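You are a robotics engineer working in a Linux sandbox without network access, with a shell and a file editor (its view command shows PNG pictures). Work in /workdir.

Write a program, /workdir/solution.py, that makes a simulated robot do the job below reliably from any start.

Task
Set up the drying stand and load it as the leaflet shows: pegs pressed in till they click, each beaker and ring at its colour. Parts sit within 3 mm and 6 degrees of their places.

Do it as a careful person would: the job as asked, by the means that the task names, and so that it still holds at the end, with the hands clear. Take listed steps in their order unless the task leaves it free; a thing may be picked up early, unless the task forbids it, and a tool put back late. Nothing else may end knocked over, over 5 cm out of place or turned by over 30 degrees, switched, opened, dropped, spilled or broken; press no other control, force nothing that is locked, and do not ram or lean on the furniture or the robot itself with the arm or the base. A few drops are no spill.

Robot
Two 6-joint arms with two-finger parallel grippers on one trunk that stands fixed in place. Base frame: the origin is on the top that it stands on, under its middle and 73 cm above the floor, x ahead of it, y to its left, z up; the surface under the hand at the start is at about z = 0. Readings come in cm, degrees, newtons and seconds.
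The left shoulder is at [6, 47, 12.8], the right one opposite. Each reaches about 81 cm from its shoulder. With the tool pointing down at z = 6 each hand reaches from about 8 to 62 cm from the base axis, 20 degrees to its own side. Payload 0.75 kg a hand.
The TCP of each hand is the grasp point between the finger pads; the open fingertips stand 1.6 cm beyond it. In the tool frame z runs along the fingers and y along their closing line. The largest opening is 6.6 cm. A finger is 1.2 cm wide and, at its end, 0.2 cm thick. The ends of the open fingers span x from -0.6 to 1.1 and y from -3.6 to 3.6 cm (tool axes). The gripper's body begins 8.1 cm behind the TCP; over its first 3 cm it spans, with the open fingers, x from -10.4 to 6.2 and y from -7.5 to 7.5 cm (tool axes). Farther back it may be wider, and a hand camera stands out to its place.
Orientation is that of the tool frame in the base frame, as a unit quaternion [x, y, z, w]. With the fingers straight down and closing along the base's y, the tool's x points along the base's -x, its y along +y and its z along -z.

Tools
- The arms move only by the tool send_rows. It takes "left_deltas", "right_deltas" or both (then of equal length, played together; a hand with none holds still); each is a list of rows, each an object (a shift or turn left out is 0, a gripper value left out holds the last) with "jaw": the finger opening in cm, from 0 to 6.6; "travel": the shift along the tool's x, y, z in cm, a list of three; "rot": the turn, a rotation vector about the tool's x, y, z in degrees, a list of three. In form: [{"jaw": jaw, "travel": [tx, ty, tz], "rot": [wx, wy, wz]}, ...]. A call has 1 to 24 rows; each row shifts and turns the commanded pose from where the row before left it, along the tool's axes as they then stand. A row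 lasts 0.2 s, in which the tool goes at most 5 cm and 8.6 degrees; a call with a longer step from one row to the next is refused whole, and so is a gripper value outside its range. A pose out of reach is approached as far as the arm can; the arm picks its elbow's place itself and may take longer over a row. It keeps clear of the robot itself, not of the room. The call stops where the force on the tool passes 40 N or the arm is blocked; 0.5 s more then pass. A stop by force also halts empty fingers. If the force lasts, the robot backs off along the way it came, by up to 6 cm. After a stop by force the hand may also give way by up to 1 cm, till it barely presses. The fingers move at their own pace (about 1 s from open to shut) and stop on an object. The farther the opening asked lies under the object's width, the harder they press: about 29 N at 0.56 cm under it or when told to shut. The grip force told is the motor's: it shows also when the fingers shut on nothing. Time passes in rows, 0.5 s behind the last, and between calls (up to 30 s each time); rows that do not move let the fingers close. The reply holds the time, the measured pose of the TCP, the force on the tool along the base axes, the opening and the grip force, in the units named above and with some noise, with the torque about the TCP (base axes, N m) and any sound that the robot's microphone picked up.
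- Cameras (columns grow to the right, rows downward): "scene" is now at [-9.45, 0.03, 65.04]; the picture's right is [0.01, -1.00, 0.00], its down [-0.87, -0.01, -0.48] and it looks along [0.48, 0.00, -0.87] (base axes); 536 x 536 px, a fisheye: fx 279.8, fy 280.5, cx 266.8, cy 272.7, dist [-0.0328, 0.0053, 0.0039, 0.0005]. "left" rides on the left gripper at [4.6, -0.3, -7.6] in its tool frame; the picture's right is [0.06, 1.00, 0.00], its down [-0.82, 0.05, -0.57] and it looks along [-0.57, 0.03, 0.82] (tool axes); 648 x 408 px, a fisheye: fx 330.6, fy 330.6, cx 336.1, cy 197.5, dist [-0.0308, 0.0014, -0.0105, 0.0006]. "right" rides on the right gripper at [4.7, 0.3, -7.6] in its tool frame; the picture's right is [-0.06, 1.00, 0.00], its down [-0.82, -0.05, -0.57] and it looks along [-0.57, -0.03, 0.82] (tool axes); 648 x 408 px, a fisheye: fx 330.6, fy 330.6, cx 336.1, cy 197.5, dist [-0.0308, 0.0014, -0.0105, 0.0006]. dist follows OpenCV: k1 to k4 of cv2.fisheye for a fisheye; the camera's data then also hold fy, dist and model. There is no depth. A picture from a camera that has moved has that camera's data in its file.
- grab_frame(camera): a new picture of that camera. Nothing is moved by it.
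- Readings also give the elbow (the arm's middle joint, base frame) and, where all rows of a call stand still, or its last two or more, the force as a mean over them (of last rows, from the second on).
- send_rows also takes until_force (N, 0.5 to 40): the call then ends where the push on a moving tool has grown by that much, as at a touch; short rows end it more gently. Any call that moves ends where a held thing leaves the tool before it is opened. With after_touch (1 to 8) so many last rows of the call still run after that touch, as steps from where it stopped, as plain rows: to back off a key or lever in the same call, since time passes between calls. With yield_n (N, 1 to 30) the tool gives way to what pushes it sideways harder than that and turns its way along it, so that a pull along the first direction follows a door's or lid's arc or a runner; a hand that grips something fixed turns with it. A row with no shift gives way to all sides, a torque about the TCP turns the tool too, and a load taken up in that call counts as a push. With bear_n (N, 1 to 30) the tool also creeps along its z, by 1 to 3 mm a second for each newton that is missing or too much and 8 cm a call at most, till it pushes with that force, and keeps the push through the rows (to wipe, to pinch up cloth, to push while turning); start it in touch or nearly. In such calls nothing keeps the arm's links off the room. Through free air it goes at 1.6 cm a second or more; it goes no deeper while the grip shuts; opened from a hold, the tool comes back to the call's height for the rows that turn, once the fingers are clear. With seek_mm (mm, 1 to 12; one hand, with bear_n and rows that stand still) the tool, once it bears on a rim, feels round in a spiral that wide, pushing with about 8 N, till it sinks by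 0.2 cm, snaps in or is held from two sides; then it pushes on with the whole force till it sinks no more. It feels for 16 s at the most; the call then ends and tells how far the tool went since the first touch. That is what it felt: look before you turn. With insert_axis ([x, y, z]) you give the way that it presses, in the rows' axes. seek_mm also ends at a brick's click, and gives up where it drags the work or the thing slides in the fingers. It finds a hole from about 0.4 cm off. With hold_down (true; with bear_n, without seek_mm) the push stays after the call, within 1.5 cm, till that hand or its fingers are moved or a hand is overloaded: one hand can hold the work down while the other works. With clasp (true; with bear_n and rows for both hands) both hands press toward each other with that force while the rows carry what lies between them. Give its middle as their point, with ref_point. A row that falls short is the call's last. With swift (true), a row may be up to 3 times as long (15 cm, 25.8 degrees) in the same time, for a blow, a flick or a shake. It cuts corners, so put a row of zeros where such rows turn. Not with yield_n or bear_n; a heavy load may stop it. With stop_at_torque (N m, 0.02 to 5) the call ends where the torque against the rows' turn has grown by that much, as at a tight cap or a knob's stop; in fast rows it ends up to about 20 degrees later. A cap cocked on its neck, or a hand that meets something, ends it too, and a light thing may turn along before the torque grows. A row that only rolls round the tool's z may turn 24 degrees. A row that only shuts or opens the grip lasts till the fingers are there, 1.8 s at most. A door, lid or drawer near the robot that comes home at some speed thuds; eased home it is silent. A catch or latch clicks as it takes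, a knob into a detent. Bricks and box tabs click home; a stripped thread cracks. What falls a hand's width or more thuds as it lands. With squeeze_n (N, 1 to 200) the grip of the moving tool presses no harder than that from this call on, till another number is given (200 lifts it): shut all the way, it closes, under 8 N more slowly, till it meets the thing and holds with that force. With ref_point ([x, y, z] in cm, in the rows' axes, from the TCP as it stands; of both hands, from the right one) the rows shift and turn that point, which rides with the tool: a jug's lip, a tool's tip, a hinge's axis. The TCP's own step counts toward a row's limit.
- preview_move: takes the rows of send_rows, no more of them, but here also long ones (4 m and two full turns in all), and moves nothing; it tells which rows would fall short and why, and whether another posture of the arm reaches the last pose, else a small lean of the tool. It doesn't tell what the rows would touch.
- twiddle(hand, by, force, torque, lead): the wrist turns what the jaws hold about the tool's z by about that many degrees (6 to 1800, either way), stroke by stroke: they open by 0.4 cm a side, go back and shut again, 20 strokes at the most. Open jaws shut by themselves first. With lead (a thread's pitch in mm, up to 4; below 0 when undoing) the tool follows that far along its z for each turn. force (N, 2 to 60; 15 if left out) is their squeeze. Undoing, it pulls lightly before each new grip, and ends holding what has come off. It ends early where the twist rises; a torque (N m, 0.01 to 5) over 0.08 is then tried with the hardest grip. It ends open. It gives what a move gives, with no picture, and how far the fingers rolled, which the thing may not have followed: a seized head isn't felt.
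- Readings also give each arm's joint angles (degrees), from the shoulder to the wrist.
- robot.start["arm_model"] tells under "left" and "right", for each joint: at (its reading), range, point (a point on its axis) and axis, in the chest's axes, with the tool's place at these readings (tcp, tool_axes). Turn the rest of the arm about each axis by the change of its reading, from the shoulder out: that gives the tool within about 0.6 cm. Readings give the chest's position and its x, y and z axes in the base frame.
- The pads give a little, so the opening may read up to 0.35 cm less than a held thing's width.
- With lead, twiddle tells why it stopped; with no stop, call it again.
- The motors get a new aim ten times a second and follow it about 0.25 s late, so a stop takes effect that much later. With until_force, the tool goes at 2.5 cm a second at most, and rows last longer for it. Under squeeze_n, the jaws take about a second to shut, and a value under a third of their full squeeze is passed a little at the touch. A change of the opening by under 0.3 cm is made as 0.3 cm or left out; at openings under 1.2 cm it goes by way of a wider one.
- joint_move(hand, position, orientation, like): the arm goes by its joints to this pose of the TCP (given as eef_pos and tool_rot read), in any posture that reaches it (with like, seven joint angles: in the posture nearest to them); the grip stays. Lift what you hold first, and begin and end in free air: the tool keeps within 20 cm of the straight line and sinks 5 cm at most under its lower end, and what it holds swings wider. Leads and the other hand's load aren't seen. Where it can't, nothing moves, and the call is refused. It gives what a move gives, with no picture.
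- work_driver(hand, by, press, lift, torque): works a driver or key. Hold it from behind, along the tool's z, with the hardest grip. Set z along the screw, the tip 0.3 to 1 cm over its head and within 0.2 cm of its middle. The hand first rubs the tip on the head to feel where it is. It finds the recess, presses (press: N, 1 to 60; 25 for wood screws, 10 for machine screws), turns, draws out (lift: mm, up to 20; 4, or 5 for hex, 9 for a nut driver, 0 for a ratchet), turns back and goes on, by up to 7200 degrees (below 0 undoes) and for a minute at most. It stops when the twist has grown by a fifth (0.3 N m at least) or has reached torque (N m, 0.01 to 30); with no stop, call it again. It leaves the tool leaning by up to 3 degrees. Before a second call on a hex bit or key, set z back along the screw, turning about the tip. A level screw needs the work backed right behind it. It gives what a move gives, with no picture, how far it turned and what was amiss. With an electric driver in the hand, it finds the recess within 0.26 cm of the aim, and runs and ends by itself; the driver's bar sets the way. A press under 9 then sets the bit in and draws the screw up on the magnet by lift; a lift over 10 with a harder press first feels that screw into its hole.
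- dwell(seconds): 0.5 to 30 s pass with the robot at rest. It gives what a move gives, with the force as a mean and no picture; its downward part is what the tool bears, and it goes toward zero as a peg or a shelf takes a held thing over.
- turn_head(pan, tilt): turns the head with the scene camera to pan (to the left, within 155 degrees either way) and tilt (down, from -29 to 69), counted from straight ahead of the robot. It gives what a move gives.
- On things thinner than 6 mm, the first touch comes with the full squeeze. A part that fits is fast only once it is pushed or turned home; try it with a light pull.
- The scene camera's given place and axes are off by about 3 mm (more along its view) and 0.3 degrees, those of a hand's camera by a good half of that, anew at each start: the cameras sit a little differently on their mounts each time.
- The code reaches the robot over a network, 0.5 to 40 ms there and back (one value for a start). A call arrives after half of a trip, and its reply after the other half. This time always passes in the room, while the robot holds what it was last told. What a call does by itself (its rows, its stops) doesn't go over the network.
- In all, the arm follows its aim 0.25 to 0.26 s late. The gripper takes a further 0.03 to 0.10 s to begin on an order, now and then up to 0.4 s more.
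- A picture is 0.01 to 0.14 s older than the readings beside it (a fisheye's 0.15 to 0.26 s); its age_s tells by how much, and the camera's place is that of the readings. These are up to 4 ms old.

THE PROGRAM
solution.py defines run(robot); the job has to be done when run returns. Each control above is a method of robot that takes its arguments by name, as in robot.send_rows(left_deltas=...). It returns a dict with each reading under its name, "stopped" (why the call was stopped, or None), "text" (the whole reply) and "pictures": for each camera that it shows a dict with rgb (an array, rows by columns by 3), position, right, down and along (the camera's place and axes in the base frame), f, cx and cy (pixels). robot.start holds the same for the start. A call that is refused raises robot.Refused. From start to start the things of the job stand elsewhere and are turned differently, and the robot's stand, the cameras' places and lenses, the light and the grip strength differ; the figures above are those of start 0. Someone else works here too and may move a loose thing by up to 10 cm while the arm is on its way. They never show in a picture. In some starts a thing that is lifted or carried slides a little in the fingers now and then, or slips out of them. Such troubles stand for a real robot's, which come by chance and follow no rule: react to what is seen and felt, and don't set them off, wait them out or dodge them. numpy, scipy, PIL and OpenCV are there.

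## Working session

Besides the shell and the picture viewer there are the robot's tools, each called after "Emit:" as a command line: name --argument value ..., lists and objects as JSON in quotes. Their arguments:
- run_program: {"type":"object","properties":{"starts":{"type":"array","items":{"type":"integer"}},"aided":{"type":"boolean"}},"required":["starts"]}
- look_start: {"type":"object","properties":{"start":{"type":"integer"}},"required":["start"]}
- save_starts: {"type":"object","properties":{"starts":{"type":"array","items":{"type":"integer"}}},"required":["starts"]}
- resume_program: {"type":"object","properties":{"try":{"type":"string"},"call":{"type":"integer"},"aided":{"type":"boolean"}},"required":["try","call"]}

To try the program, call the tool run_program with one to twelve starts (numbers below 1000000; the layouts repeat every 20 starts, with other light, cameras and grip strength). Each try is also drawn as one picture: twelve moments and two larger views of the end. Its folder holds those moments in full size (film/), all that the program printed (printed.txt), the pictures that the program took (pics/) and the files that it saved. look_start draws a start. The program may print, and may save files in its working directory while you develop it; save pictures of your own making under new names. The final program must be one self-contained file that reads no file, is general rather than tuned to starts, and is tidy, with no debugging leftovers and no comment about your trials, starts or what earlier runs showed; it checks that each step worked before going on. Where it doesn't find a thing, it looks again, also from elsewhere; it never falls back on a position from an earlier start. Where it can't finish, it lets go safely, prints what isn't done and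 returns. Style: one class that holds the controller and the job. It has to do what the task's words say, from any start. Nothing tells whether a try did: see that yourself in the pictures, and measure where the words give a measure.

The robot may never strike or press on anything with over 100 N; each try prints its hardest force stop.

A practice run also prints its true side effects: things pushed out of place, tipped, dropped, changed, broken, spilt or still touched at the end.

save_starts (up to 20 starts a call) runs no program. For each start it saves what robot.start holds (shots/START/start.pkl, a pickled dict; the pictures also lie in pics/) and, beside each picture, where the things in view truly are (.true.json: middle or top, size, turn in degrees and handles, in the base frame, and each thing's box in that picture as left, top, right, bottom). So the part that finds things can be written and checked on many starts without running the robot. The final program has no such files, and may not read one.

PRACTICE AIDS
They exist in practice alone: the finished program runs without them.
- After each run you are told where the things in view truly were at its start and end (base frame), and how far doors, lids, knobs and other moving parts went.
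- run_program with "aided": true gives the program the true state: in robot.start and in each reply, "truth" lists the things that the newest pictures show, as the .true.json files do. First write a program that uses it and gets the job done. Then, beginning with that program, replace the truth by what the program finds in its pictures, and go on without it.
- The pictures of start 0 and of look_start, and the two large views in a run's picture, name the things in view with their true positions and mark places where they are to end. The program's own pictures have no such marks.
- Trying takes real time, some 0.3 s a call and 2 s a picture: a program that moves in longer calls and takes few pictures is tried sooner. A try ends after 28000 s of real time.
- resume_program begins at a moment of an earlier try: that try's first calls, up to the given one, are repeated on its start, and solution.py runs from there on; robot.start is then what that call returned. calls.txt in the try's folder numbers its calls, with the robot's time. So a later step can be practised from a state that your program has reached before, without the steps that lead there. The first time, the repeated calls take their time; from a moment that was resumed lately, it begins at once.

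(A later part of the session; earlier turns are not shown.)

```bash
cd /workdir && cat src/b_ctl.py
```

```text
class DryingStand:
    """Controller and job."""

    def __init__(self, robot):
        self.robot, self.now = robot, robot.start
        self.arms = {hand: make_arm(robot.start['arm_model'][hand], robot.start['chest position']) for hand in HANDS}
        for hand, arm in self.arms.items():
            arm.command, arm.load, arm.hold = self.joints(hand), None, None
        self.gains = {camera: np.ones(3, np.float32) for camera in ('scene', *HANDS)}
        self.scene_fix = np.eye(4)
        self.stand, self.peg_tray, self.beaker_tray = make_stand(), make_peg_tray(), make_beaker_tray()
        self.supports = [self.beaker_tray, self.peg_tray, self.stand]
        self.parts = [make_part(kind, 'white') for kind in ('long peg', 'short peg') for _ in COLUMNS]
        self.parts += [make_part(kind, colour) for kind in ('beaker', 'ring') for colour in COLUMNS]
        self.parts.append(make_part('brush', 'green'))

    # ------------------------------------------------------------ readings

    def joints(self, hand):
        """The joint readings, made finer with the reading of the tool's place."""
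        arm = self.arms[hand]
        q = np.radians(self.now[f'{hand}_joint angles'])[arm.used]
        tool, points, axes = chain(arm, q)
        J = jacobian(tool[:3, 3], points, axes)[:3]
        return q + J.T @ np.linalg.solve(J @ J.T + 10 * np.eye(3), self.now[f'{hand}_eef_pos'] - tool[:3, 3])

    def tool(self, hand):
        """The tool's true pose."""
        return true_chain(self.arms[hand], self.joints(hand))[0]

    def opening(self, hand):
        return self.now[f'{hand}_opening']

    # ------------------------------------------------------------ moving

    def send(self, hand, commands, jaw=None, pace=1.0, rest=0, **options):
        """Leads the joints' commands through a path. Gives the reason if the robot stopped it early."""
        arm, rows = self.arms[hand], []
        for command in commands:
            way = chain(arm, np.linspace(arm.command, command, 9))[0]
            moves = twist(np.linalg.inv(way[:-1]) @ way[1:]).reshape(8, 2, 3)
            count = int(8 * (np.linalg.norm(moves, axis=2).max(0) / [4.5, np.radians(8)]).max() / pace) + 1
            way = chain(arm, np.linspace(arm.command, command, count + 1))[0]
            rows += [{'travel': move[:3].tolist(), 'rot': np.degrees(move[3:]).tolist()}
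                     for move in twist(np.linalg.inv(way[:-1]) @ way[1:])]
            arm.command = command
        rows += [{'travel': [0, 0, 0]} for _ in range(rest)]
        if jaw is not None:
            rows[0]['jaw'] = float(jaw)
        for first in range(0, len(rows), 24):
            self.now = self.robot.send_rows(**{f'{hand}_deltas': rows[first:first + 24]}, **options)
            if self.now['stopped']:
                break
        q = self.joints(hand)
        arm.command = q if self.now['stopped'] else q + np.clip(arm.command - q, -PLAY, PLAY)
        if arm.load:
            arm.load.pose = self.tool(hand) @ arm.hold
        return self.now['stopped']

    def follow(self, hand, path, **options):
        """Moves the joints through a path, leading each by its play in the way that it goes."""
        q, commands = self.joints(hand), []
        lead = self.arms[hand].command - q
        for goal in path:
            lead = np.where(np.abs(goal - q) > PLAY / 2, np.sign(goal - q) * PLAY, lead)
            commands.append(goal + lead)
            q = goal
        return self.send(hand, commands, **options)

    def line(self, hand, goal):
        """Joint path that takes the tool straight to a pose."""
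        start = self.tool(hand)
        way = twist(np.linalg.inv(start) @ goal)
        shares = np.linspace(0, 1, int(np.linalg.norm(way[:3]) / 1.5) + 2)[1:, None]
        return solve_joints(self.arms[hand], start @ pose(shares * way[:3], shares * way[3:]), seed=self.joints(hand))[0]

    def glide(self, hand, goal, **options):
        """Takes the tool straight to a pose. Gives False if something is in the way."""
        for _ in range(2):
            if self.follow(hand, self.line(hand, goal), rest=1, **options):
                return False
            if apart(self.tool(hand), goal) < 0.5:
                return True
        return False

    def settle(self, hand, point, target, tolerance=0.08, slack=0.2, tries=8):
        """Brings a point of the tool frame over a target in small steps of the three big joints."""
        arm = self.arms[hand]
        for _ in range(tries):
            q = self.joints(hand)
            tool, points, axes = true_chain(arm, q)
            miss = target - carry(tool, point)[0]
            print('   settle', miss * 10)  # dbg
            if np.hypot(*miss[:2]) < tolerance and abs(miss[2]) < slack:
                break
            J = jacobian(target - miss, points, axes)[:3, :3]
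            used = [0, 1, 2] if abs(miss[2]) > slack / 2 else [0, 1, 2]
            step = np.r_[np.linalg.solve(J.T @ J + np.eye(3), J.T @ (miss * [1, 1, 0.7 * (abs(miss[2]) > slack / 2)])), 0, 0, 0]
            going = np.abs(step) > PLAY / 8
            self.send(hand, [np.where(going, q + 0.7 * step + np.sign(step) * PLAY, arm.command)], rest=1)
            moved = going & ((self.joints(hand) - q) * np.sign(step) > PLAY / 8)
            arm.command = np.where(moved, self.joints(hand) + np.sign(step) * PLAY, arm.command)

    def grip(self, hand, jaw, squeeze=200):
        self.now = self.robot.send_rows(**{f'{hand}_deltas': [{'jaw': jaw}]}, squeeze_n=squeeze)

    def clearance(self, points, ignore=None, skim=1.0):
        """How far each set of points stays from all that is there; heights over level tops count skim-fold."""
        x, y, z = np.moveaxis(points.astype(np.float32), -1, 0)
        loads = [arm.load for arm in self.arms.values()]
        posts = [[(-4, 0, 6, 100)], [(*carry(self.stand.pose, np.r_[CUP, 0])[0, :2], 1.2, 5.4)]]
        posts += [columns(part) for part in self.parts
                  if part.pose is not None and not any(part is other for other in (ignore, *loads))]
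        gaps = np.minimum(skim * z, 50 + 0.4 * z - x)
        for px, py, radius, top in np.vstack(posts).astype(np.float32):
            gaps = np.minimum(gaps, np.maximum(np.hypot(x - px, y - py) - radius, z - top))
        for support in self.supports:
            for deck in support.decks:
                gaps = np.minimum(gaps, np.maximum(deck_gap(support.pose, deck, points), skim * (z - deck[:, 2].max())))
        return gaps.min(-1)

    def travel(self, hand, goal, jaw=None, margin=1.5):
        """Goes to the joint readings goal, no higher than it takes to pass over everything."""
        arm = self.arms[hand]
        shape = gripper_points(max(self.opening(hand), jaw or 0))[::2]
        if arm.load:
            shape = np.vstack([shape, carry(arm.hold, body_points(arm.load))])
        ends = np.array([self.joints(hand), goal])
        tools = true_chain(arm, ends)[0]
        lowest = carry(tools, shape)[..., 2].min(1)
        reaches = np.linalg.norm((tools[:, :3, 3] - arm.points[0])[:, :2], axis=1)
        for level in np.arange(lowest.min(), 22, 1.5):
            tops = ends - np.outer(np.maximum(level - lowest, 0) / reaches, np.eye(6)[1])
            gaps = self.clearance(carry(true_chain(arm, np.linspace(*tops, 20))[0], shape))
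            if gaps.min() >= min(margin, gaps[0], gaps[-1]) - 0.05 and gaps.min() > 0.6:
                break
        else:
            tops = ends - np.outer(np.maximum(22 - lowest, 0) / reaches, np.eye(6)[1])
        return self.follow(hand, [*tops, goal], jaw=jaw, rest=2)

    def park(self, hand):
        goal = pose((24, 36 * np.sign(self.arms[hand].points[0, 1]), 27), (0, np.pi, 0))
        if apart(self.tool(hand), goal) > 5:
            self.travel(hand, solve_joints(self.arms[hand], goal)[0])

    # ------------------------------------------------------------ looking

    def look(self, camera):
        """Takes a picture; the view holds the camera's true pose and the pixels that it is blind at."""
        picture = self.robot.grab_frame(camera=camera)['pictures'][camera]
        axes = np.transpose([picture['right'], picture['down'], picture['along']])
        view = SimpleNamespace(camera=camera, image=picture['rgb'] * self.gains[camera], maps={},
                               read=pose(picture['position'], Rotation.from_matrix(axes).as_rotvec()),
                               focal=np.array([picture['f'], picture['fy']]), dist=np.array(picture['dist']),
                               centre=np.array([picture['cx'], picture['cy']]))
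        blind = np.ones(view.image.shape[:2], np.uint8)
        cv2.circle(blind, view.centre.astype(int).tolist(), int(view.focal[0]), 0, -1)
        if camera == 'scene':
            view.pose = self.scene_fix @ view.read
        else:
            view.q, view.tool = self.joints(camera), self.tool(camera)
            view.pose = true_camera(self.arms[camera], view.q, view.read)
            for finger in finger_sections(self.opening(camera), FINGER[:, 0]):
                fill(blind, outline(view, carry(view.tool, finger.reshape(-1, 3)))[1], 1)
        view.blind = cv2.dilate(blind, np.ones((9, 9))) > 0
        return view

    def layers(self, view, thing):
        """What lies behind a thing in a view, as tones, and the pixels at which it would be hidden."""
        loads = [arm.load for arm in self.arms.values()]

        def distance(one):
            if any(one is load for load in loads):
                return -5
            return 500 if one.decks or one.pose is None else np.linalg.norm((one.pose - view.pose)[:2, 3])

        backdrop, front = (np.zeros(view.blind.shape, np.uint8) for _ in range(2))
        for other in sorted(self.supports + self.parts, key=distance, reverse=True):
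            if other is not thing and other.pose is not None:
                paint(view, other, other.pose, front if distance(other) < distance(thing) - 1.5 else backdrop)
        return backdrop, view.blind | (cv2.dilate(front, np.ones((5, 5))) > 0)

    def measure(self, view, thing, spread, poses=None, count=3, reaches=(8, 5, 3, 2)):
        """The best fit of a thing to a view: from its known pose, and from the likeliest of the given poses."""
        backdrop, hidden = self.layers(view, thing)
        starts = [] if thing.pose is None else [thing.pose]
        if poses is not None:
            starts += [start for start, score in best_poses(view, thing, poses, hidden, count) if score > 0.2]
        fits = [fit_pose(view, thing, start, spread, backdrop, hidden, reaches) for start in starts]
        return max(fits, key=lambda fit: fit.share * np.sqrt(fit.count), default=NO_FIT)

    def balance(self, view):
        """Takes out a camera's colour cast, by the stand's grey."""
        tones = np.zeros(view.blind.shape, np.uint8)
        paint(view, self.stand, self.stand.pose, tones)
        greys = view.image[(tones == TONES.index('stone')) & ~view.blind]
        change = np.divide(COLOURS['stone'], np.median(greys, 0)).astype(np.float32)
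        self.gains[view.camera] = self.gains[view.camera] * change / change.mean()
        view.image, view.maps = view.image * change / change.mean(), {}

    def height_under(self, points):
        """Height of what things at these points would rest on."""
        heights = np.zeros(len(points))
        for support in self.supports:
            for deck in support.decks if support.pose is not None else ():
                heights = np.maximum(heights, deck[:, 2].max() * (deck_gap(support.pose, deck, points) < 0))
        return heights

    def survey(self):
        """Finds the stand, the trays and the parts with the scene camera."""
        self.now = self.robot.turn_head(pan=0, tilt=58)
        view = self.look('scene')
        for support, yaw_step in ((self.stand, 5), (self.peg_tray, 6)):
            poses = np.vstack([pose_grid((32, y, 0), 20, 1.0, np.radians(np.arange(0, 360, yaw_step))) for y in (-26, 0, 26)])
            fit = self.measure(view, support, ON_LEVEL, poses, count=1, reaches=(4, 2, 2))
            print(support.name, fit.share, fit.count, fit.pose[:3, 3], np.degrees(heading(fit.pose)))
            support.pose = fit.pose
            self.balance(view)
        for part, socket in zip(self.parts[:6] + self.parts[-1:], SOCKETS):
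            part.pose = self.peg_tray.pose @ pose(socket)
        for part in self.parts[6:-1]:
            fit = self.measure(view, part, ON_LEVEL, pose_grid((32, 0, 0.7), 48, 0.4), count=6, reaches=(3, 2))
            print(part.name, fit.share, fit.count, fit.pose[:3, 3])
            part.pose = fit.pose
        places = np.array([part.pose[:3, 3] for part in self.parts[6:-1]]) * [1, 1, 0]
        long_way = np.linalg.svd(places - places.mean(0))[2][0]
        self.beaker_tray.pose = pose(places.mean(0), np.arctan2(long_way[1], long_way[0]) * UP)
        fit = self.measure(view, self.beaker_tray, ON_LEVEL, reaches=(4, 2, 2))
        print('tray', fit.share, fit.count, fit.pose[:3, 3], np.degrees(heading(fit.pose)))
        self.beaker_tray.pose = fit.pose
        return view

    def viewpoint(self, hand, target, distance, swing=0, tilt=0, margin=4.0):
        """Joint readings at which the hand camera sees a target well, as near the asked view as can be."""
        arm = self.arms[hand]
        swings, tilts, backs = (a.ravel() for a in np.meshgrid(np.arange(-120, 121, 15), np.arange(-10, 51, 10), (0, 3, 6)))
        bearing = np.arctan2(*(target - arm.points[0])[1::-1])
        goals = (pose(target, np.outer(bearing + np.radians(swings), UP)) @ leaning(tilts)
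                 @ pose(np.outer(distance + backs, (0.26, 0, -0.966)) - CAMERA))
        q, reached = solve_joints(arm, goals)
        costs = np.abs(swings - swing) / 30 + np.abs(tilts - tilt) / 10 + backs / 3 + self.strain(arm, q, reached)
        for best in np.argsort(costs)[:np.isfinite(costs).sum()]:
            if self.clearance(carry(goals[best], gripper_points(FULL_OPENING))) > margin:
                return q[best]
        return None

    @staticmethod
    def strain(arm, q, reached):
        """A cost for postures near the arm's limits, endless beyond them."""
        lowest = np.maximum(arm.limits[:, 0], np.radians([-180, -180, 22, -120, 12, -180]))
        room = np.degrees(np.minimum(q - lowest, arm.limits[:, 1] - q)).min(-1)
        return np.where(reached & (room > 3), np.maximum(1 - room / 20, 0) ** 2 * 4, np.inf)

    def calibrate_arms(self, scene):
        """Looks at the empty stand from several sides with each hand, and learns how the arms truly stand."""
        sightings, first_pose = [], self.stand.pose
        for hand, other in zip(HANDS, HANDS[::-1]):
            self.park(other)
            for along, distance, swing, tilt in CALIBRATION_VIEWS:
                known = sum(seen.hand == hand for seen in sightings)
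                target = carry(self.stand.pose, np.array([along, 0, SLAB_TOP]))[0]
                goal = self.viewpoint(hand, target, distance, swing, tilt, margin=5 if known < 2 else 3)
                self.travel(hand, goal, margin=5 if known < 2 else 3)
                view = self.look(hand)
                poses = pose_grid(self.stand.pose[:3, 3], 9, 0.5, heading(self.stand.pose) + np.radians(np.arange(-20, 21, 2.5)))
                fit = self.measure(view, self.stand, (2, 2, 2, 0.1, 0.1, 0.1), poses, 1, (16, 12, 8, 5, 3, 2))
                print(hand, 'calib', fit.share, fit.count, twist(np.linalg.inv(self.stand.pose) @ fit.pose) * [10, 10, 10, 57, 57, 57])
                if fit.share < 0.65 or fit.count < 80:
                    continue
                sightings.append(SimpleNamespace(hand=hand, q=view.q, read=view.read, information=fit.information,
                                                 stand=np.linalg.inv(view.pose) @ fit.pose))
                self.stand.pose, misfits = calibrate(self.arms, sightings, first_pose)
                view.pose = true_camera(self.arms[hand], view.q, view.read)
                self.balance(view)
            print(np.array(misfits), self.arms[hand].errors / ERROR_SPREAD)
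        self.scene_fix = self.stand.pose @ np.linalg.inv(first_pose)
        for thing in self.supports[:2] + self.parts:
            thing.pose = self.scene_fix @ thing.pose

    def inspect(self, hand, tray, parts):
        """Measures a tray and its parts from above."""
        self.travel(hand, self.viewpoint(hand, tray.pose[:3, 3] + 3 * UP, 26))
        view = self.look(hand)
        for thing in [tray, *parts]:
            fit = self.measure(view, thing, ON_LEVEL, None if thing is tray else pose_grid(thing.pose[:3, 3], 2.5, 0.25))
            print(thing.name, 'inspect %.2f' % fit.share, fit.count, fit.pose[:3, 3], (fit.pose - thing.pose)[:3, 3])
            if fit.share > 0.6:
                thing.pose = fit.pose

    # ------------------------------------------------------------ planning

    def stances(self, hand, part, seat, holds, lift):
        """For each way to hold a part, the best tool pose that has it at a seat, and the cost of that pose."""
        arm = self.arms[hand]
        spins = pose(turn=np.outer(np.radians(np.arange(0, 360, 10)), UP))
        tools = seat @ spins @ np.linalg.inv(holds)[:, None]
        costs = 0
        for height in (lift, 0):
            q, reached = solve_joints(arm, raised(tools, height))
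            costs = costs + self.strain(arm, q, reached) + np.maximum(1 - q[..., 2] / np.radians(55), 0) * 2
        costs += np.abs(q[..., 3]) + 0.2 * np.abs(q[..., 5])
        able = np.isfinite(costs)
        if able.any():
            room = self.clearance(carry(tools[able], gripper_points(part.grasp.opening)), ignore=part, skim=5)
            costs[able] += np.where(room > 0.45, 4 * np.maximum(1.5 - room, 0) ** 2, np.inf)
        best = np.arange(len(holds)), costs.argmin(1)
        return tools[best], costs[best]

    @staticmethod
    def overhead(part):
        """How far the hand has to rise from its grasp to be clear of the part."""
        return part.profile[-1, 1] - part.grasp.height + 2.5

    def plan(self, part, seat):
        """The best hand and tool pose to take a part with so as to bring it to a seat."""
        grasp, plans = part.grasp, []
        holds = np.linalg.inv(pose(grasp.height * UP) @ leaning(np.array(grasp.tilts)) @ pose(-PAD - grasp.depth * UP))
        for hand in HANDS:
            tools, taking = self.stances(hand, part, part.pose, holds, self.overhead(part))
            if np.isfinite(taking).any():
                _, putting = self.stances(hand, part, seat, holds, max(self.overhead(part), grasp.entry + 1))
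                costs = taking + putting + np.abs(np.subtract(grasp.tilts, grasp.tilts[0])) / 20
                plans += [SimpleNamespace(hand=hand, tool=tool, cost=cost, tilt=tilt)
                          for tool, cost, tilt in zip(tools, costs, grasp.tilts) if np.isfinite(cost)]
        return min(plans, key=lambda plan: plan.cost, default=None)

    # ------------------------------------------------------------ handling

    def sight(self, view, part, radius=2.0):
        """Measures a part that rests near where it is thought to be."""
        fit = self.measure(view, part, ON_LEVEL, pose_grid((0, 0, 0), radius, 0.2) @ part.pose, count=2)
        print('   sight', part.name, '%.2f' % fit.share, fit.count, (fit.pose - part.pose)[:3, 3] * 10)  # dbg
        if fit.share < 0.5 or fit.count < 20:
            return False
        part.pose = fit.pose
        return True

    def check_hold(self, hand, view):
        """Measures how the part lies in the fingers."""
        arm = self.arms[hand]
        fit = self.measure(view, arm.load, IN_HAND)
        print('   hold', arm.load.name, '%.2f' % fit.share, fit.count, twist(np.linalg.inv(arm.load.pose) @ fit.pose) * [10, 10, 10, 57, 57, 57], self.opening(hand))  # dbg
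        if fit.share < 0.5 or fit.count < 20:
            return False
        arm.load.pose, arm.hold = fit.pose, np.linalg.inv(view.tool) @ fit.pose
        return True

    def sight_stand(self, view):
        """The stand's pose as this view shows it."""
        fit = self.measure(view, self.stand, NEAR_LEVEL)
        print('   stand %.2f' % fit.share, fit.count, twist(np.linalg.inv(self.stand.pose) @ fit.pose) * [10, 10, 10, 57, 57, 57])  # dbg
        return fit.pose if fit.share > 0.6 and fit.count > 40 else self.stand.pose

    def pick(self, part, seat):
        """Takes a part so that it can be brought to a seat. Gives the hand that holds it."""
        plan = self.plan(part, seat)
        print('PICK', part.name, plan.hand, plan.tilt, '%.1f' % plan.cost)  # dbg
        hand, arm, grasp = plan.hand, self.arms[plan.hand], part.grasp
        self.park(HANDS[1 - HANDS.index(hand)])
        hold = np.linalg.inv(plan.tool) @ part.pose
        self.travel(hand, solve_joints(arm, raised(plan.tool, self.overhead(part)))[0], jaw=grasp.opening)
        self.sight(self.look(hand), part)
        tool = part.pose @ np.linalg.inv(hold)
        self.glide(hand, tool, pace=0.4)
        point = PAD + grasp.depth * UP
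        self.settle(hand, point, carry(tool, point)[0], 0.12)
        self.sight(self.look(hand), part, 1.0)
        self.grip(hand, 0, grasp.squeeze)
        print('   gripped', self.opening(hand), self.now[f'{hand}_finger_force'])  # dbg
        arm.load, arm.hold = part, np.linalg.inv(self.tool(hand)) @ part.pose
        self.check_hold(hand, self.look(hand))
        self.glide(hand, raised(self.tool(hand), 3), pace=0.3)
        self.check_hold(hand, self.look(hand))
        return hand

    def aim(self, hand, seat):
        """The tool pose that has the held part at a seat, with the least turn."""
        arm = self.arms[hand]
        spin = np.linalg.inv(seat) @ self.tool(hand) @ arm.hold
        return seat @ pose(turn=heading(spin) * UP) @ np.linalg.inv(arm.hold)

    def put(self, hand):
        arm = self.arms[hand]
        part, grasp = arm.load, arm.load.grasp
        tools, _ = self.stances(hand, part, self.stand.pose @ part.place, arm.hold[None], grasp.entry + 1)
        self.travel(hand, solve_joints(arm, raised(tools[0], grasp.entry + 1.5))[0])
        for height in (grasp.entry + 0.3,) + ((2.0, 0.15) if grasp.entry > 2 else ()):
            view = self.look(hand)
            self.check_hold(hand, view)
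            seat = self.sight_stand(view) @ part.place
            self.glide(hand, raised(self.aim(hand, seat), height), pace=0.3)
            foot = part.profile[0, 1] * UP
            if height != 2.0:
                self.settle(hand, carry(arm.hold, foot)[0], carry(raised(seat, height), foot)[0])
        view = self.look(hand)
        self.check_hold(hand, view)
        seat = self.sight_stand(view) @ part.place
        print('   before', twist(np.linalg.inv(seat) @ part.pose) * [10, 10, 10, 57, 57, 57])  # dbg
        if 'peg' in part.kind:
            axis = (self.tool(hand)[:3, :3].T @ -UP).tolist()
            self.send(hand, [], rest=3, bear_n=28, seek_mm=4, insert_axis=axis)
            print('   pressed', twist(np.linalg.inv(seat) @ part.pose) * [10, 10, 10, 57, 57, 57], self.now[f'{hand}_ft_force'])  # dbg
            view = self.look(hand)
            self.check_hold(hand, view)
            print('   after', twist(np.linalg.inv(self.sight_stand(view) @ part.place) @ part.pose) * [10, 10, 10, 57, 57, 57])  # dbg
        self.grip(hand, grasp.opening)
        arm.load, part.pose = None, self.stand.pose @ part.place
        self.glide(hand, raised(self.tool(hand), self.overhead(part)), pace=0.4)
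        view = self.look(hand)
        seat = self.sight_stand(view) @ part.place
        self.sight(view, part)
        print('   PLACED', twist(np.linalg.inv(seat) @ part.pose)[:3] * 10)  # dbg

    def load(self, kind, row):
        """Brings the three parts of a kind to a row of the stand, the far end first."""
        parts = [part for part in self.parts if part.kind == kind]
        places = {colour: pose((x, row, SLAB_TOP)) for colour, x in COLUMNS.items()}
        for colour in sorted(places, key=lambda colour: -apart(self.stand.pose @ places[colour], parts[0].pose)):
            seat = self.stand.pose @ places[colour]
            fitting = [part for part in parts if part.place is None and part.name in (kind, f'{colour} {kind}')]
            part = min(fitting, key=lambda part: getattr(self.plan(part, seat), 'cost', np.inf))
            part.place = places[colour]
            self.put(self.pick(part, seat))
```

```bash
cd /workdir && cat src/z_dev.py exp_full.py dv.py showfit.py refit.py crop.py cmdlog.py fake.py; ls runs runs/006_start3 | head -40; cat v/truth.txt | head -40
```

```text
class Logged:
    def __init__(s, robot):
        import pickle
        s._r = robot; s.start = robot.start; s.Refused = robot.Refused
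        s._f = open('log.pkl', 'wb'); s._n = 0; s.truth = robot.start.get('truth')
        s._put('start', {}, robot.start)
    def _put(s, name, kw, r):
        import pickle
        d = {k: v for k, v in r.items() if k != 'pictures'}
        d['pictures'] = {c: {k: v for k, v in p.items() if k != 'rgb'} for c, p in r.get('pictures', {}).items()}
        pickle.dump((s._n, name, kw, d), s._f); s._f.flush()
    def __getattr__(s, name):
        f = getattr(s._r, name)
        def call(**kw):
            r = f(**kw); s._n += 1
            s._put(name, kw, r)
            if r.get('truth'): s.truth = r['truth']
            if name == 'grab_frame': print(f'[{s._n} {kw["camera"]}]')
            else:
                extra = [l for l in r['text'].split('\n') if not l.startswith(('time', 'left', 'right', 'chest', 'head'))]
                if extra or r['stopped']: print(f'[{s._n}]', r['stopped'], extra)
            return r
        return call


def _instrument(job, robot):
    import pickle
    out = open('fits.pkl', 'wb'); plain = job.measure
    def measure(view, thing, *a, **k):
        fit = plain(view, thing, *a, **k)
        state = {i: (None if t.pose is None else t.pose.copy()) for i, t in enumerate(job.supports + job.parts)}
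        index = [i for i, t in enumerate(job.supports + job.parts) if t is thing][0]
        loads = {h: [i for i, t in enumerate(job.supports + job.parts) if t is arm.load] for h, arm in job.arms.items()}
        pickle.dump(dict(call=view.call, view={k_: v for k_, v in vars(view).items() if k_ not in ('image', 'maps', 'blind')}, blind=np.packbits(view.blind),
                         gains=job.gains[view.camera], index=index, state=state, loads=loads, fit=vars(fit), spread=a[0] if a else None), out); out.flush()
        return fit
    job.measure = measure; plain_look = job.look
    def look(camera):
        view = plain_look(camera); view.call = robot._n
        return view
    job.look = look


def run(robot):
    np.set_printoptions(precision=2, suppress=True, linewidth=190)
    robot = Logged(robot)
    job = DryingStand(robot)
    _instrument(job, robot)
    EXPERIMENT(job, robot)


def EXPERIMENT(job, robot):
    scene = job.survey()
    job.calibrate_arms(scene)
    job.inspect('right', job.peg_tray, job.parts[:6] + job.parts[-1:])
    job.load('long peg', LONG_ROW)
    job.load('short peg', SHORT_ROW)
    job.park('right')
    job.inspect('left', job.beaker_tray, job.parts[6:-1])
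    job.load('beaker', LONG_ROW)
    job.load('ring', SHORT_ROW)
    brush = job.parts[-1]
    brush.place = pose((*CUP, SLAB_TOP))
    job.put(job.pick(brush, job.stand.pose @ brush.place))
    job.park('right')
"""dev helpers for offline tests"""
import sys, pickle, glob, json, os, time
import numpy as np, cv2
from an import loadlog, frames
np.set_printoptions(precision=2, suppress=True, linewidth=190)
import types
def load():
    m=types.ModuleType('sol'); src=''.join(open(f).read() for f in sorted(glob.glob('/workdir/src/[a-y]_*.py')))
    open('/workdir/v/sol.py','w').write(src)
    exec(compile(src,'/workdir/v/sol.py','exec'),m.__dict__); return m
S=load()
def mkview(p):
    T=np.eye(4); u,_,v=np.linalg.svd(np.array([p['right'],p['down'],p['along']],float).T); T[:3,:3]=u@v; T[:3,3]=p['position']
    return types.SimpleNamespace(image=p['rgb'].astype(np.float32),pose=T,focal=np.array([p['f'],p['fy']]),centre=np.array([p['cx'],p['cy']]),dist=np.array(p['dist']),maps={})
def draw(view,items,sc=2,crop=None):
    im=cv2.resize((255*(np.clip(view.image,0,255)/255)**.8).astype(np.uint8)[:,:,::-1],None,fx=sc,fy=sc,interpolation=cv2.INTER_CUBIC)
    for uv,col in items:
        for u,v in uv: cv2.circle(im,(int((u+.5)*sc*8-4),int((v+.5)*sc*8-4)),8,col,-1,cv2.LINE_AA,3)
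    if crop is not None:
        x0,y0,x1,y1=(np.array(crop)*sc).astype(int); im=im[max(0,y0):y1,max(0,x0):x1]
    return im
def sheet(ims,cols,out='v/a.png'):
    H=max(i.shape[0] for i in ims); W=max(i.shape[1] for i in ims)
    ims=[cv2.copyMakeBorder(i,0,H-i.shape[0],0,W-i.shape[1],0) for i in ims]
    while len(ims)%cols: ims.append(ims[0]*0)
    cv2.imwrite(out,np.vstack([np.hstack(ims[i:i+cols]) for i in range(0,len(ims),cols)]))
"""showfit.py RUN [calls...] : overlays of the logged fits"""
from dv import *
def readfits(run):
    out=[]
    with open(f'{run}/fits.pkl','rb') as f:
        while True:
            try: out.append(pickle.load(f))
            except EOFError: return out
import functools
@functools.cache
def picmap(run):
    files=sorted([f for f in glob.glob(f'{run}/pics/*.png') if not os.path.basename(f).startswith('000')],key=lambda f:int(os.path.basename(f).split('_')[0]))
    return dict(zip([n for n,name,kw,d in loadlog(run) if name=='grab_frame'],files))
def picfile(run,c): return picmap(run)[c]
def newjob(run):
    st=loadlog(run)[0][3]; return S.DryingStand(types.SimpleNamespace(start=st))
def restore(run,job,e):
    v=types.SimpleNamespace(**e['view']); f=picfile(run,e['call'])
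    v.image=cv2.imread(f)[:,:,::-1]*e['gains'].astype(np.float32); v.maps={}; v.blind=np.unpackbits(e['blind'])[:v.image[...,0].size].reshape(v.image.shape[:2])>0
    things=job.supports+job.parts
    for i,T in e['state'].items(): things[i].pose=T
    for h,l in e['loads'].items(): job.arms[h].load=things[l[0]] if l else None
    return v,things[e['index']]
def overlay(job,v,thing,T):
    back,hid=job.layers(v,thing); p,uv,n,c=S.visible_outline(v,thing,T,back,hid)
    if len(p)<2: return []
    o,s=S.find_edges(v.image.astype(np.float32),uv,n,c,2); g=(abs(o)<1.5)&(s>.15)
    return [(uv[g],(0,255,0)),(uv[~g],(0,0,255))]
if __name__=='__main__':
    run=glob.glob('runs/'+sys.argv[1]+'*')[0]; calls=list(map(int,sys.argv[2:])); job=newjob(run); F=readfits(run); ims=[]
    for c in calls:
        items=[]; txt=[]
        for e in F:
            if e['call']==c:
                v,thing=restore(run,job,e)
                if e['fit']['pose'] is not None: items+=overlay(job,v,thing,e['fit']['pose'])
                txt.append('%s %.2f/%d'%(thing.name,e['fit']['share'],e['fit']['count']))
        if not txt:
            im=cv2.resize(cv2.imread(picfile(run,c)),None,fx=1.5,fy=1.5)
        else: im=draw(v,items,float(os.environ.get('SC',1.5)))
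        cv2.putText(im,str(c)+' '+', '.join(txt)[:100],(5,im.shape[0]-8),0,.55,(0,255,255),2); ims.append(im)
    sheet(ims,int(os.environ.get('COLS',2)))
"""refit.py RUN pattern [calls]: repeats the logged fits with the present code"""
from showfit import *
run=glob.glob('runs/'+sys.argv[1]+'*')[0]; job=newjob(run); calls=list(map(int,sys.argv[3:])); ims=[]
for e in readfits(run):
    thing=(job.supports+job.parts)[e['index']]
    if sys.argv[2] in thing.name and e['view']['camera']!='scene' and (not calls or e['call'] in calls) and e['fit']['pose'] is not None:
        v,thing=restore(run,job,e); v.image=v.image.astype(np.float32); T0=thing.pose
        f=job.measure(v,thing,e['spread']); held=any(thing is a.load for a in job.arms.values())
        print(e['call'],thing.name,'held' if held else 'rest','%.2f/%d -> %.2f/%d'%(e['fit']['share'],e['fit']['count'],f.share,f.count),S.twist(np.linalg.inv(T0)@f.pose)*[10,10,10,57,57,57], (np.linalg.inv(v.tool)@f.pose)[:3,3] if held else '')
        if calls:
            it=overlay(job,v,thing,f.pose); uv=np.vstack([S.outline(v,S.carry(f.pose,p))[1] for _,p in thing.pieces]); ims.append(draw(v,it,float(os.environ.get('SC',1.5)),(*np.maximum(uv.min(0)-25,0),*(uv.max(0)+25))))
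if ims: sheet(ims,int(os.environ.get('COLS',6)))
"""crop.py RUN scale call:x0,y0,x1,y1 ..."""
from showfit import *
run=glob.glob('runs/'+sys.argv[1]+'*')[0]; sc=float(sys.argv[2]); ims=[]
for a in sys.argv[3:]:
    c,_,b=a.partition(':'); im=cv2.imread(picfile(run,int(c)))
    if b: x0,y0,x1,y1=map(int,b.split(',')); im=im[y0:y1,x0:x1]
    im=cv2.resize((255*(im/255)**.8).astype(np.uint8),None,fx=sc,fy=sc,interpolation=cv2.INTER_CUBIC); cv2.putText(im,c,(5,18),0,.6,(0,255,255),2); ims.append(im)
sheet(ims,int(os.environ.get('COLS',3)))
from dv import *
def cmdlog(run,h):
    log=loadlog(run); st=log[0][3]; job=S.DryingStand(types.SimpleNamespace(start=st)); arm=job.arms[h]
    T=S.pose(st[h+'_eef_pos'],S.Rotation.from_quat(st[h+'_tool_rot']).as_rotvec()); qc=job.joints(h); out=[]
    for n,name,kw,d in log[1:]:
        if h+'_deltas' in kw:
            for r in kw[h+'_deltas']:
                T=T@S.pose(r.get('travel',[0,0,0]),np.radians(r.get('rot',[0,0,0])))
            job.now=d; q=job.joints(h); qc=S.solve_joints(arm,T,S.chain,q)[0]
            out.append((n,len(kw[h+'_deltas']),qc,q,d))
    return out
if __name__=='__main__':
    o=cmdlog(glob.glob('runs/'+sys.argv[1]+'*')[0],sys.argv[2]); pc,pq=o[0][2:4]
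    for n,k,qc,q,d in o:
        print('%3d %2d'%(n,k),'dcmd',np.array2string(np.degrees(qc-pc),formatter={'float_kind':'{:6.2f}'.format}),'dq',np.array2string(np.degrees(q-pq),formatter={'float_kind':'{:6.2f}'.format}),'e',np.array2string(np.degrees(qc-q),formatter={'float_kind':'{:5.2f}'.format}),d[sys.argv[2]+'_ft_force']); pc,pq=qc,q
"""kinematic dry run without pictures: catches coding errors before a try"""
from dv import *
class Fake:
    class Refused(Exception): pass
    def __init__(s,i):
        s.start=pickle.load(open(f'/workdir/shots/{i}/start.pkl','rb')); s.now={k:v for k,v in s.start.items() if k!='pictures'}; s.now['stopped']=None; s.now['text']=''
        s.arms={h:S.make_arm(s.start['arm_model'][h],s.start['chest position']) for h in S.HANDS}; s.q={h:s.arms[h].rest.copy() for h in S.HANDS}; s.rows=0; s.calls=0
    def turn_head(s,**k): return dict(s.now)
    def dwell(s,**k): return dict(s.now)
    def grab_frame(s,camera): return dict(pictures={camera:s.start['pictures'][camera]},text='',stopped=None)
    def send_rows(s,**k):
        s.calls+=1
        for h in S.HANDS:
            rows=k.get(h+'_deltas',[]); assert len(rows)<=24
            for r in rows:
                t=np.array(r.get('travel',[0,0,0]),float); w=np.array(r.get('rot',[0,0,0]),float); assert np.linalg.norm(t)<=5 and np.linalg.norm(w)<=8.6,(t,w)
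                T=S.chain(s.arms[h],s.q[h])[0]@S.pose(t,np.radians(w)); s.q[h],ok=S.solve_joints(s.arms[h],T,S.chain,s.q[h]); s.rows+=1
                if not ok: print('UNREACHED',np.degrees(s.q[h]))
                if 'jaw' in r: s.now[h+'_opening']=r['jaw']
            T=S.chain(s.arms[h],s.q[h])[0]; s.now[h+'_eef_pos']=T[:3,3].tolist(); s.now[h+'_joint angles']=np.insert(np.degrees(s.q[h]),2,0).tolist()
        return dict(s.now)
if __name__=='__main__':
    for i in map(int,sys.argv[1:]):
        r=Fake(i); job=S.DryingStand(r); t=time.time(); job.survey(); print(time.time()-t)
        for h in S.HANDS:
            for al,d,sw,ti in S.CALIBRATION_VIEWS:
                t=time.time(); g=job.viewpoint(h,S.carry(job.stand.pose,np.array([al,0,2.]))[0],d,sw,ti,3); t1=time.time(); job.travel(h,g)
                print(h,np.degrees(g),job.tool(h)[:3,3],'%.2f %.2f'%(t1-t,time.time()-t1),r.rows)
            job.park(h)
runs:
002_start0
003_start0
003_start12
004_start0
005_start3
006_start3

runs/006_start3:
calls.txt
film
film.png
fits.pkl
log.pkl
pics
printed.txt
solution.py
0
    stone drying stand base [26.1, -1.3, 2.7] [29.4, 14.4, 5.4] 148.0 [0.0, 5.4] 
    pink beaker [37.1, 19.0, 4.6] [5.2, 5.2, 7.8] -90.0 [0.7, 8.5] 
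    pink beaker ring [28.8, 26.7, 1.5] [4.5, 4.5, 1.6] -90.0 [0.7, 2.3] 
    yellow beaker [37.2, 34.2, 4.6] [5.2, 5.2, 7.8] -90.0 [0.7, 8.5] 
    yellow beaker ring [28.7, 19.5, 1.5] [4.5, 4.5, 1.6] -90.0 [0.7, 2.3] 
    blue beaker [37.2, 26.6, 4.6] [5.2, 5.2, 7.8] -90.0 [0.7, 8.5] 
    blue beaker ring [28.8, 33.9, 1.5] [4.5, 4.5, 1.6] -90.0 [0.7, 2.3] 
    small green brush [25.6, -28.2, 6.8] [2.1, 2.1, 12.2] -90.0 [0.7, 12.9] 
    long drying peg [38.6, -21.6, 4.8] [3.8, 3.8, 7.9] -90.0 [0.9, 8.8] 
    short drying peg [32.6, -21.7, 3.6] [2.9, 2.9, 5.5] -90.0 [0.9, 6.4] 
    long drying peg [38.6, -28.1, 4.8] [3.8, 3.8, 7.9] -90.0 [0.9, 8.8] 
    short drying peg [32.6, -28.2, 3.6] [2.9, 2.9, 5.5] -90.0 [0.9, 6.4] 
    long drying peg [38.6, -34.6, 4.8] [3.8, 3.8, 7.9] -90.0 [0.9, 8.8] 
    short drying peg [32.6, -34.7, 3.6] [2.9, 2.9, 5.5] -90.0 [0.9, 6.4] 
    white beaker tray [33.0, 26.7, 0.7] [23.0, 19.0, 1.4] -90.0 [0.0, 1.5] 
    teal peg tray [32.6, -28.2, 1.7] [21.0, 21.0, 3.4] -90.0 [0.0, 3.5] 
1
    stone drying stand base [30.5, 1.2, 2.7] [29.4, 14.4, 5.4] -25.0 [0.0, 5.4] 
    pink beaker [37.4, 20.2, 4.6] [5.2, 5.2, 7.8] -90.0 [0.7, 8.5] 
    pink beaker ring [28.9, 27.7, 1.5] [4.5, 4.5, 1.6] -90.0 [0.7, 2.3] 
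    yellow beaker [37.3, 35.4, 4.6] [5.2, 5.2, 7.8] -90.0 [0.7, 8.5] 
    yellow beaker ring [28.9, 20.5, 1.5] [4.5, 4.5, 1.6] -90.0 [0.7, 2.3] 
    blue beaker [37.3, 27.8, 4.6] [5.2, 5.2, 7.8] -90.0 [0.7, 8.5] 
    blue beaker ring [28.9, 34.9, 1.5] [4.5, 4.5, 1.6] -90.0 [0.7, 2.3] 
    small green brush [25.5, -28.5, 6.8] [2.1, 2.1, 12.2] -86.0 [0.7, 12.9] 
    long drying peg [38.1, -21.1, 4.8] [3.8, 3.8, 7.9] -86.0 [0.9, 8.8] 
    short drying peg [32.1, -21.6, 3.6] [2.9, 2.9, 5.5] -86.0 [0.9, 6.4] 
    long drying peg [38.5, -27.6, 4.8] [3.8, 3.8, 7.9] -86.0 [0.9, 8.8] 
    short drying peg [32.5, -28.0, 3.6] [2.9, 2.9, 5.5] -86.0 [0.9, 6.4] 
    long drying peg [39.0, -34.1, 4.8] [3.8, 3.8, 7.9] -86.0 [0.9, 8.8] 
    short drying peg [33.0, -34.5, 3.6] [2.9, 2.9, 5.5] -86.0 [0.9, 6.4] 
    white beaker tray [33.1, 27.7, 0.7] [23.0, 19.0, 1.4] -90.0 [0.0, 1.5] 
    teal peg tray [32.5, -28.0, 1.7] [21.0, 21.0, 3.4] -86.0 [0.0, 3.5] 
2
    stone drying stand base [35.6, 0.2, 2.7] [29.4, 14.4, 5.4] 85.0 [0.0, 5.4] 
    pink beaker [37.2, 21.9, 4.6] [5.2, 5.2, 7.8] -90.0 [0.7, 8.5] 
    pink beaker ring [28.8, 29.5, 1.5] [4.5, 4.5, 1.6] -90.0 [0.7, 2.3] 
    yellow beaker [37.2, 37.1, 4.6] [5.2, 5.2, 7.8] -90.0 [0.7, 8.5] 
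    yellow beaker ring [28.8, 22.3, 1.5] [4.5, 4.5, 1.6] -90.0 [0.7, 2.3] 
```

```bash
cd /workdir && cat runs/006_start3/printed.txt | head -230
```

```text
[2 scene]
stand 0.9256756756756757 137 [28.9   3.47  0.  ] 164.1527457291175
peg tray 0.8846153846153846 46 [ 33.54 -26.87  -0.  ] -81.5447752820403
pink beaker 0.875 14 [37.29 23.28  0.7 ]
yellow beaker 0.8666666666666667 13 [38.63 38.88  0.7 ]
blue beaker 1.0 16 [37.37 30.72  0.7 ]
pink ring 0.9130434782608695 21 [29.11 31.21  0.7 ]
yellow ring 0.9565217391304348 22 [28.79 24.07  0.7 ]
blue ring 0.8695652173913043 20 [29.6  38.44  0.7 ]
tray 0.7894736842105263 30 [33.77 31.45  0.  ] -92.79486059325833
[5 left]
left calib 0.9846743295019157 257 [-0.95 14.29  0.84  0.99  0.48 -1.62]
[7 left]
left calib 0.9159663865546218 218 [-2.39  0.71  1.96  0.3  -0.28 -0.03]
[9 left]
left calib 0.9958847736625515 242 [-0.25 -0.39  0.12  0.47  0.25 -0.1 ]
[11 left]
left calib 0.916 229 [-0.47 -0.51 -0.28 -0.36  0.09  0.06]
[13 left]
left calib 0.9956140350877193 227 [ 0.39 -0.09  0.84 -0.13  0.08 -0.03]
[15 left]
left calib 1.0 270 [ 0.19 -0.52  0.14 -0.25  0.17  0.1 ]
[17 left]
left calib 0.9340659340659341 255 [ 0.08  0.81 -0.39  0.61  0.25  0.12]
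[19 left]
left calib 0.9591836734693877 282 [ 0.1  -0.19 -0.12  0.08  0.05 -0.  ]
[0.7  1.05 1.31 0.92 0.63 1.06 1.62 0.59] [-0.04  0.1  -0.14 -0.17  0.48  0.43  0.   -0.13 -0.18 -0.11 -0.52 -0.    0.87 -0.27 -0.41 -0.72  0.12 -0.02 -0.05  0.22  0.09  0.12  0.57  0.  ]
[22 right]
right calib 0.9857142857142858 207 [-16.87  -1.03  -0.23   1.03   5.6    3.76]
[24 right]
right calib 0.9965034965034965 285 [ 0.43  1.46  0.41  0.03 -0.06  0.09]
[26 right]
right calib 0.952191235059761 239 [ 0.22 -1.61 -0.6   0.14 -0.09 -0.18]
[28 right]
right calib 0.9733333333333334 219 [-2.23 -0.33  0.9   0.08  0.11 -0.21]
[30 right]
right calib 0.9911111111111112 223 [-0.13  0.51 -1.46 -0.14 -0.11 -0.2 ]
[32 right]
right calib 0.9928057553956835 276 [ 1.4   0.77  0.6   0.04  0.11 -0.19]
[34 right]
right calib 0.9423868312757202 229 [-0.1  -0.36  0.5  -0.13 -0.04  0.18]
[36 right]
right calib 1.0 282 [ 0.03  0.16  0.05  0.34  0.05 -0.  ]
[0.7  1.06 1.31 0.93 0.64 1.07 1.62 0.58 2.02 2.   2.51 0.68 0.86 1.65 1.21 0.96] [-0.5  -0.18  0.01  1.25  0.09  0.62  0.    0.18  0.1  -0.47 -0.11 -0.   -0.01 -0.76  0.44  0.57 -0.07 -0.01  0.11 -0.17 -0.73  1.16  0.4  -0.  ]
[38 right]
peg tray inspect 0.94 94 [ 33.19 -27.02  -0.04] [-0.29  0.2  -0.04]
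long peg inspect 0.89 55 [ 38.02 -19.82   2.3 ] [-0.44  0.08 -0.  ]
long peg inspect 0.97 60 [ 38.97 -26.17   2.3 ] [-0.44  0.17 -0.  ]
long peg inspect 1.00 48 [ 39.88 -32.48   2.29] [-0.49  0.28 -0.  ]
short peg inspect 1.00 49 [ 32.19 -20.69   2.3 ] [-0.34  0.1   0.  ]
short peg inspect 1.00 48 [ 33.15 -27.03   2.3 ] [-0.34  0.19 -0.  ]
short peg inspect 1.00 48 [ 34.1  -33.37   2.3 ] [-0.33  0.28 -0.  ]
brush inspect 0.00 0 [ 26.56 -28.24   0.7 ] [0. 0. 0.]
PICK long peg right 10 0.2
[40 right]
   sight long peg 0.73 78 [ 1.71 -0.56 -0.06]
   settle [-0.82  0.33  1.37]
[42 right]
   sight long peg 0.50 70 [-0.15 -0.13 -0.3 ]
   gripped 1.04 33.0
[44 right]
   hold long peg 0.89 68 [ 0.91 -0.08 -3.92 -1.49  3.3  -0.  ] 1.04
[46 right]
   hold long peg 0.93 74 [ 0.04 -0.11 -0.14 -0.23 -0.36  0.  ] 1.04
[48 right]
   hold long peg 0.91 75 [-0.66 -0.08 -0.39 -0.21  1.26  0.  ] 1.04
   stand 0.99 194 [-0.15 -0.39 -0.15  0.01 -0.09 -0.04]
   settle [-1.69 -0.08  1.73]
   settle [-1.34  0.61  2.94]
   settle [-0.31 -0.02  2.93]
   settle [ 0.46 -0.46  0.32]
[53 right]
   hold long peg 0.93 77 [-0.15  0.07  0.1  -0.02  0.09  0.  ] 1.04
   stand 0.95 178 [ 0.4  -1.88  2.57 -0.28  0.02  0.07]
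   before [   0.17    1.     14.34    0.37    0.45 -109.  ]
[54] None ['the right tool went since the first touch: [0.05, 0.39, -0.28]']
   pressed [   0.32   -7.6     5.87   -1.64   -2.33 -109.03] [1.6, 8.7, 12.1]
[55 right]
   hold long peg 0.90 77 [-3.33 -1.8   1.22 -0.93  1.93 -0.  ] 1.04
   stand 0.99 198 [-0.07 -0.22 -0.14 -0.01 -0.11 -0.05]
   after [   0.23   -5.25    9.38   -0.74   -0.31 -108.94]
[59 right]
   stand 1.00 241 [-0.13 -0.45  0.83 -0.05 -0.06 -0.01]
   sight long peg 0.01 1 [ 8.28 -4.44 -0.  ]
   PLACED [ 0.15  0.44 -0.86]
PICK long peg right 10 0.2
[61 right]
   sight long peg 0.76 80 [ 0.5  -0.09 -0.05]
   settle [-0.33  1.17  2.75]
   settle [-0.17  1.25  2.78]
   settle [-0.06  1.34  2.28]
   settle [0.7  1.39 2.07]
   settle [0.03 0.64 0.37]
[67 right]
   sight long peg 0.56 78 [ 0.1   0.06 -0.16]
   gripped 1.04 32.8
[69 right]
   hold long peg 0.89 71 [-1.1   0.26 -3.67 -2.88 -1.83  0.  ] 1.04
[71 right]
   hold long peg 0.99 78 [-0.06  0.18  0.13 -0.49 -0.1  -0.  ] 1.04
[73 right]
   hold long peg 0.95 78 [ 0.2  -0.03 -0.53 -0.25  0.07 -0.  ] 1.04
   stand 0.95 138 [-0.16  0.35 -1.43 -0.04 -0.06  0.03]
   settle [-1.22  0.02 -1.09]
   settle [-0.44 -0.25 -0.29]
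[76 right]
   hold long peg 0.93 77 [-0.24 -0.22  0.07  0.19 -0.46 -0.  ] 1.04
   stand 0.93 114 [ 0.29 -0.8  -0.11 -0.13 -0.11 -0.17]
   before [ -0.58   0.64  16.12   0.71  -0.31 149.95]
[77] stopped in row 3 (right hand): it sank and bears again, or is held from two sides; the commanded pose is now the measured one ['the right tool went since the first touch: [0.16, 0.89, -0.76]', 'stopped in row 3 (right hand): it sank and bears again, or is held from two sides; the commanded pose is now the measured one']
   pressed [ -0.2  -11.9    1.55   0.14   4.03 149.79] [-3.5, -6.5, -2.8]
[78 right]
   hold long peg 0.13 12 [ 1.1  -0.26 -0.74  0.79  2.09 -0.01] 1.04
   stand 0.91 119 [ 0.22 -0.34  0.27 -0.07 -0.21 -0.27]
   after [ -0.12 -12.38   1.2    0.25   4.15 149.88]
[82 right]
   stand 0.93 200 [ 0.23 -0.11 -0.25 -0.   -0.01  0.02]
   sight long peg 0.77 65 [0.04 1.69 0.09]
   PLACED [ 0.2  -1.52  0.34]
PICK long peg right 10 0.2
[84 right]
   sight long peg 0.74 77 [ 0.09  0.94 -0.05]
   settle [-1.01 -0.25  0.14]
[86 right]
   sight long peg 0.52 73 [ 0.06  0.12 -0.22]
   gripped 1.04 33.0
[88 right]
   hold long peg 0.88 73 [ 1.    0.09 -3.61 -1.6   2.66 -0.  ] 1.04
[90 right]
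   hold long peg 0.89 75 [-0.13  0.15 -0.05 -0.26  0.73 -0.  ] 1.04
[92 right]
   hold long peg 0.92 77 [ 0.19 -0.47 -0.15 -0.77 -0.49  0.  ] 1.04
   stand 0.82 103 [ 0.01  1.03  0.28 -0.03  0.02 -0.19]
   settle [-0.66  0.3   0.9 ]
[95 right]
   hold long peg 0.93 79 [ 0.1  -0.04  0.02 -0.05 -0.01 -0.  ] 1.04
   stand 0.91 86 [ 0.43  0.96 -0.15 -0.04 -0.02 -0.31]
   before [  -1.27   -0.11   16.63   -0.05    0.15 -128.65]
[96] stopped in row 3 (right hand): it sank and bears again, or is held from two sides; the commanded pose is now the measured one ['the right tool went since the first touch: [0.2, 0.95, -0.68]', 'stopped in row 3 (right hand): it sank and bears again, or is held from two sides; the commanded pose is now the measured one']
   pressed [  -0.98  -13.65    1.58   -2.52   -3.26 -129.11] [-0.8, -1.5, 0.5]
[97 right]
   hold long peg 0.43 46 [-6.14 -4.78 -1.22  1.    2.97 -0.01] 1.04
   stand 0.86 84 [ 0.11  0.86  0.27 -0.03 -0.03 -0.34]
   after [  -0.67  -13.59    1.17   -2.54   -3.27 -129.08]
[100 right]
   stand 0.89 156 [ 0.01  0.72  0.28  0.03  0.04 -0.12]
   sight long peg 0.75 72 [0.4  1.7  0.04]
   PLACED [-0.01 -2.66 -0.34]
PICK short peg right 10 0.6
[102 right]
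   sight short peg 0.89 77 [-0.61 -0.29  0.01]
   settle [-0.17 -0.57 -2.53]
   settle [0.73 0.3  0.07]
[105 right]
   sight short peg 0.47 50 [-0.37 -0.68 -0.1 ]
   gripped 1.04 32.8
[107 right]
   hold short peg 0.94 48 [-0.33 -0.57 -1.25 -0.18 -2.88  0.  ] 1.04
[109 right]
   hold short peg 0.94 49 [-0.26  0.08 -0.75 -0.9  -1.48 -0.  ] 1.04
[111 right]
   hold short peg 0.87 40 [-0.64  0.39 -0.57 -0.64 -0.9  -0.  ] 1.04
   stand 1.00 207 [-0.11 -0.   -0.09 -0.   -0.03  0.03]
   settle [-1.56 -0.15 -0.7 ]
   settle [-0.04 -0.05 -1.1 ]
[115 right]
   hold short peg 0.87 45 [ 0.39 -0.45 -0.29 -0.29  0.4   0.  ] 1.04
   stand 0.99 197 [ 0.11  0.21 -0.22  0.03 -0.01  0.  ]
   before [  0.04   0.39  17.98  -0.42   0.36 119.71]
[116] None ['the right tool went since the first touch: [0.07, 0.44, -0.34]']
   pressed [ -0.33  -8.35   8.68  -1.93   3.62 119.64] [2.0, 6.8, 13.3]
[117 right]
   hold short peg 0.83 45 [ 1.6  -0.75  1.84 -0.08  0.39 -0.  ] 1.04
   stand 0.99 180 [-0.08  0.24 -0.12 -0.07 -0.   -0.01]
   after [ -0.3   -6.57  10.24  -2.34   3.66 119.65]
[121 right]
   stand 0.97 175 [ 0.01 -0.03  0.08  0.01 -0.03  0.05]
   sight short peg 0.08 7 [8.83 0.1  0.  ]
   PLACED [-0.03 -0.01 -0.1 ]
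PICK short peg right 10 1.1
[123 right]
   sight short peg 0.79 70 [-2.41 -1.43 -0.02]
   settle [1.02 2.27 1.77]
   settle [1.96 1.59 3.25]
   settle [-0.47  0.93  0.35]
[127 right]
   sight short peg 0.57 62 [ 0.66  0.12 -0.11]
   gripped 1.04 33.0
[129 right]
   hold short peg 0.91 50 [ 0.53  0.1  -2.21 -2.11 -1.03  0.01] 1.04
[131 right]
   hold short peg 0.90 47 [ 0.19 -0.06 -0.62 -0.47  0.13 -0.  ] 1.04
[133 right]
   hold short peg 0.91 50 [-0.21  0.2   0.06 -2.1   1.11  0.01] 1.04
   stand 0.95 177 [ 0.38  0.22 -0.37  0.08 -0.13  0.09]
   settle [0.63 0.7  4.07]
   settle [ 0.49 -0.62  1.74]
[137 right]
   hold short peg 0.96 52 [ 0.04 -0.45 -0.02 -1.07  0.35 -0.  ] 1.04
   stand 0.96 181 [ 0.22  0.09  0.59  0.02 -0.16  0.13]
   before [  0.92   0.07  14.27  -0.2   -1.93 169.85]
[138] None ['the right tool went since the first touch: [0.22, 0.44, -0.3]']
   pressed [ -1.34 -10.78   8.47   0.53   2.99 167.92] [2.9, 5.9, 13.8]
[139 right]
   hold short peg 0.69 43 [ 0.52 -2.91  0.46 -1.57  0.87 -0.  ] 1.04
   stand 0.98 191 [ 0.21  0.58  0.28 -0.01 -0.23  0.13]
   after [ -1.25  -8.31   9.14  -0.87   0.77 167.94]
[143 right]
   stand 0.99 171 [ 0.17  0.16  0.13 -0.02 -0.15  0.11]
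   sight short peg 0.07 6 [ 0.31 -0.06 -0.  ]
   PLACED [-0.19 -0.11 -0.08]
PICK short peg right 20 1.4
[145 right]
   sight short peg 0.62 57 [-0.01 -0.42  0.  ]
   settle [-0.17  0.04  0.39]
[147 right]
   sight short peg 0.57 63 [ 0.89  0.28 -0.16]
   gripped 1.04 33.0
[149 right]
   hold short peg 0.94 60 [-0.01 -0.75 -2.35  4.56 -1.74 -0.01] 1.04
[151 right]
   hold short peg 0.89 57 [ 0.31 -0.17 -0.46 -1.76  0.17  0.  ] 1.04
[153 right]
   hold short peg 0.92 54 [-0.27 -0.38  0.37  2.88  0.69  0.  ] 1.04
   stand 1.00 120 [ 0.35  0.48 -0.26  0.02 -0.14  0.05]
   settle [ 0.37 -0.63  1.87]
[156 right]
   hold short peg 0.89 54 [ 0.27  1.68  0.95 -0.11  0.54  0.  ] 1.04
   stand 0.87 109 [ 0.54  0.34  0.25  0.06 -0.15  0.13]
   before [ 0.61  1.46 15.61 -0.05  0.67  0.4 ]
```

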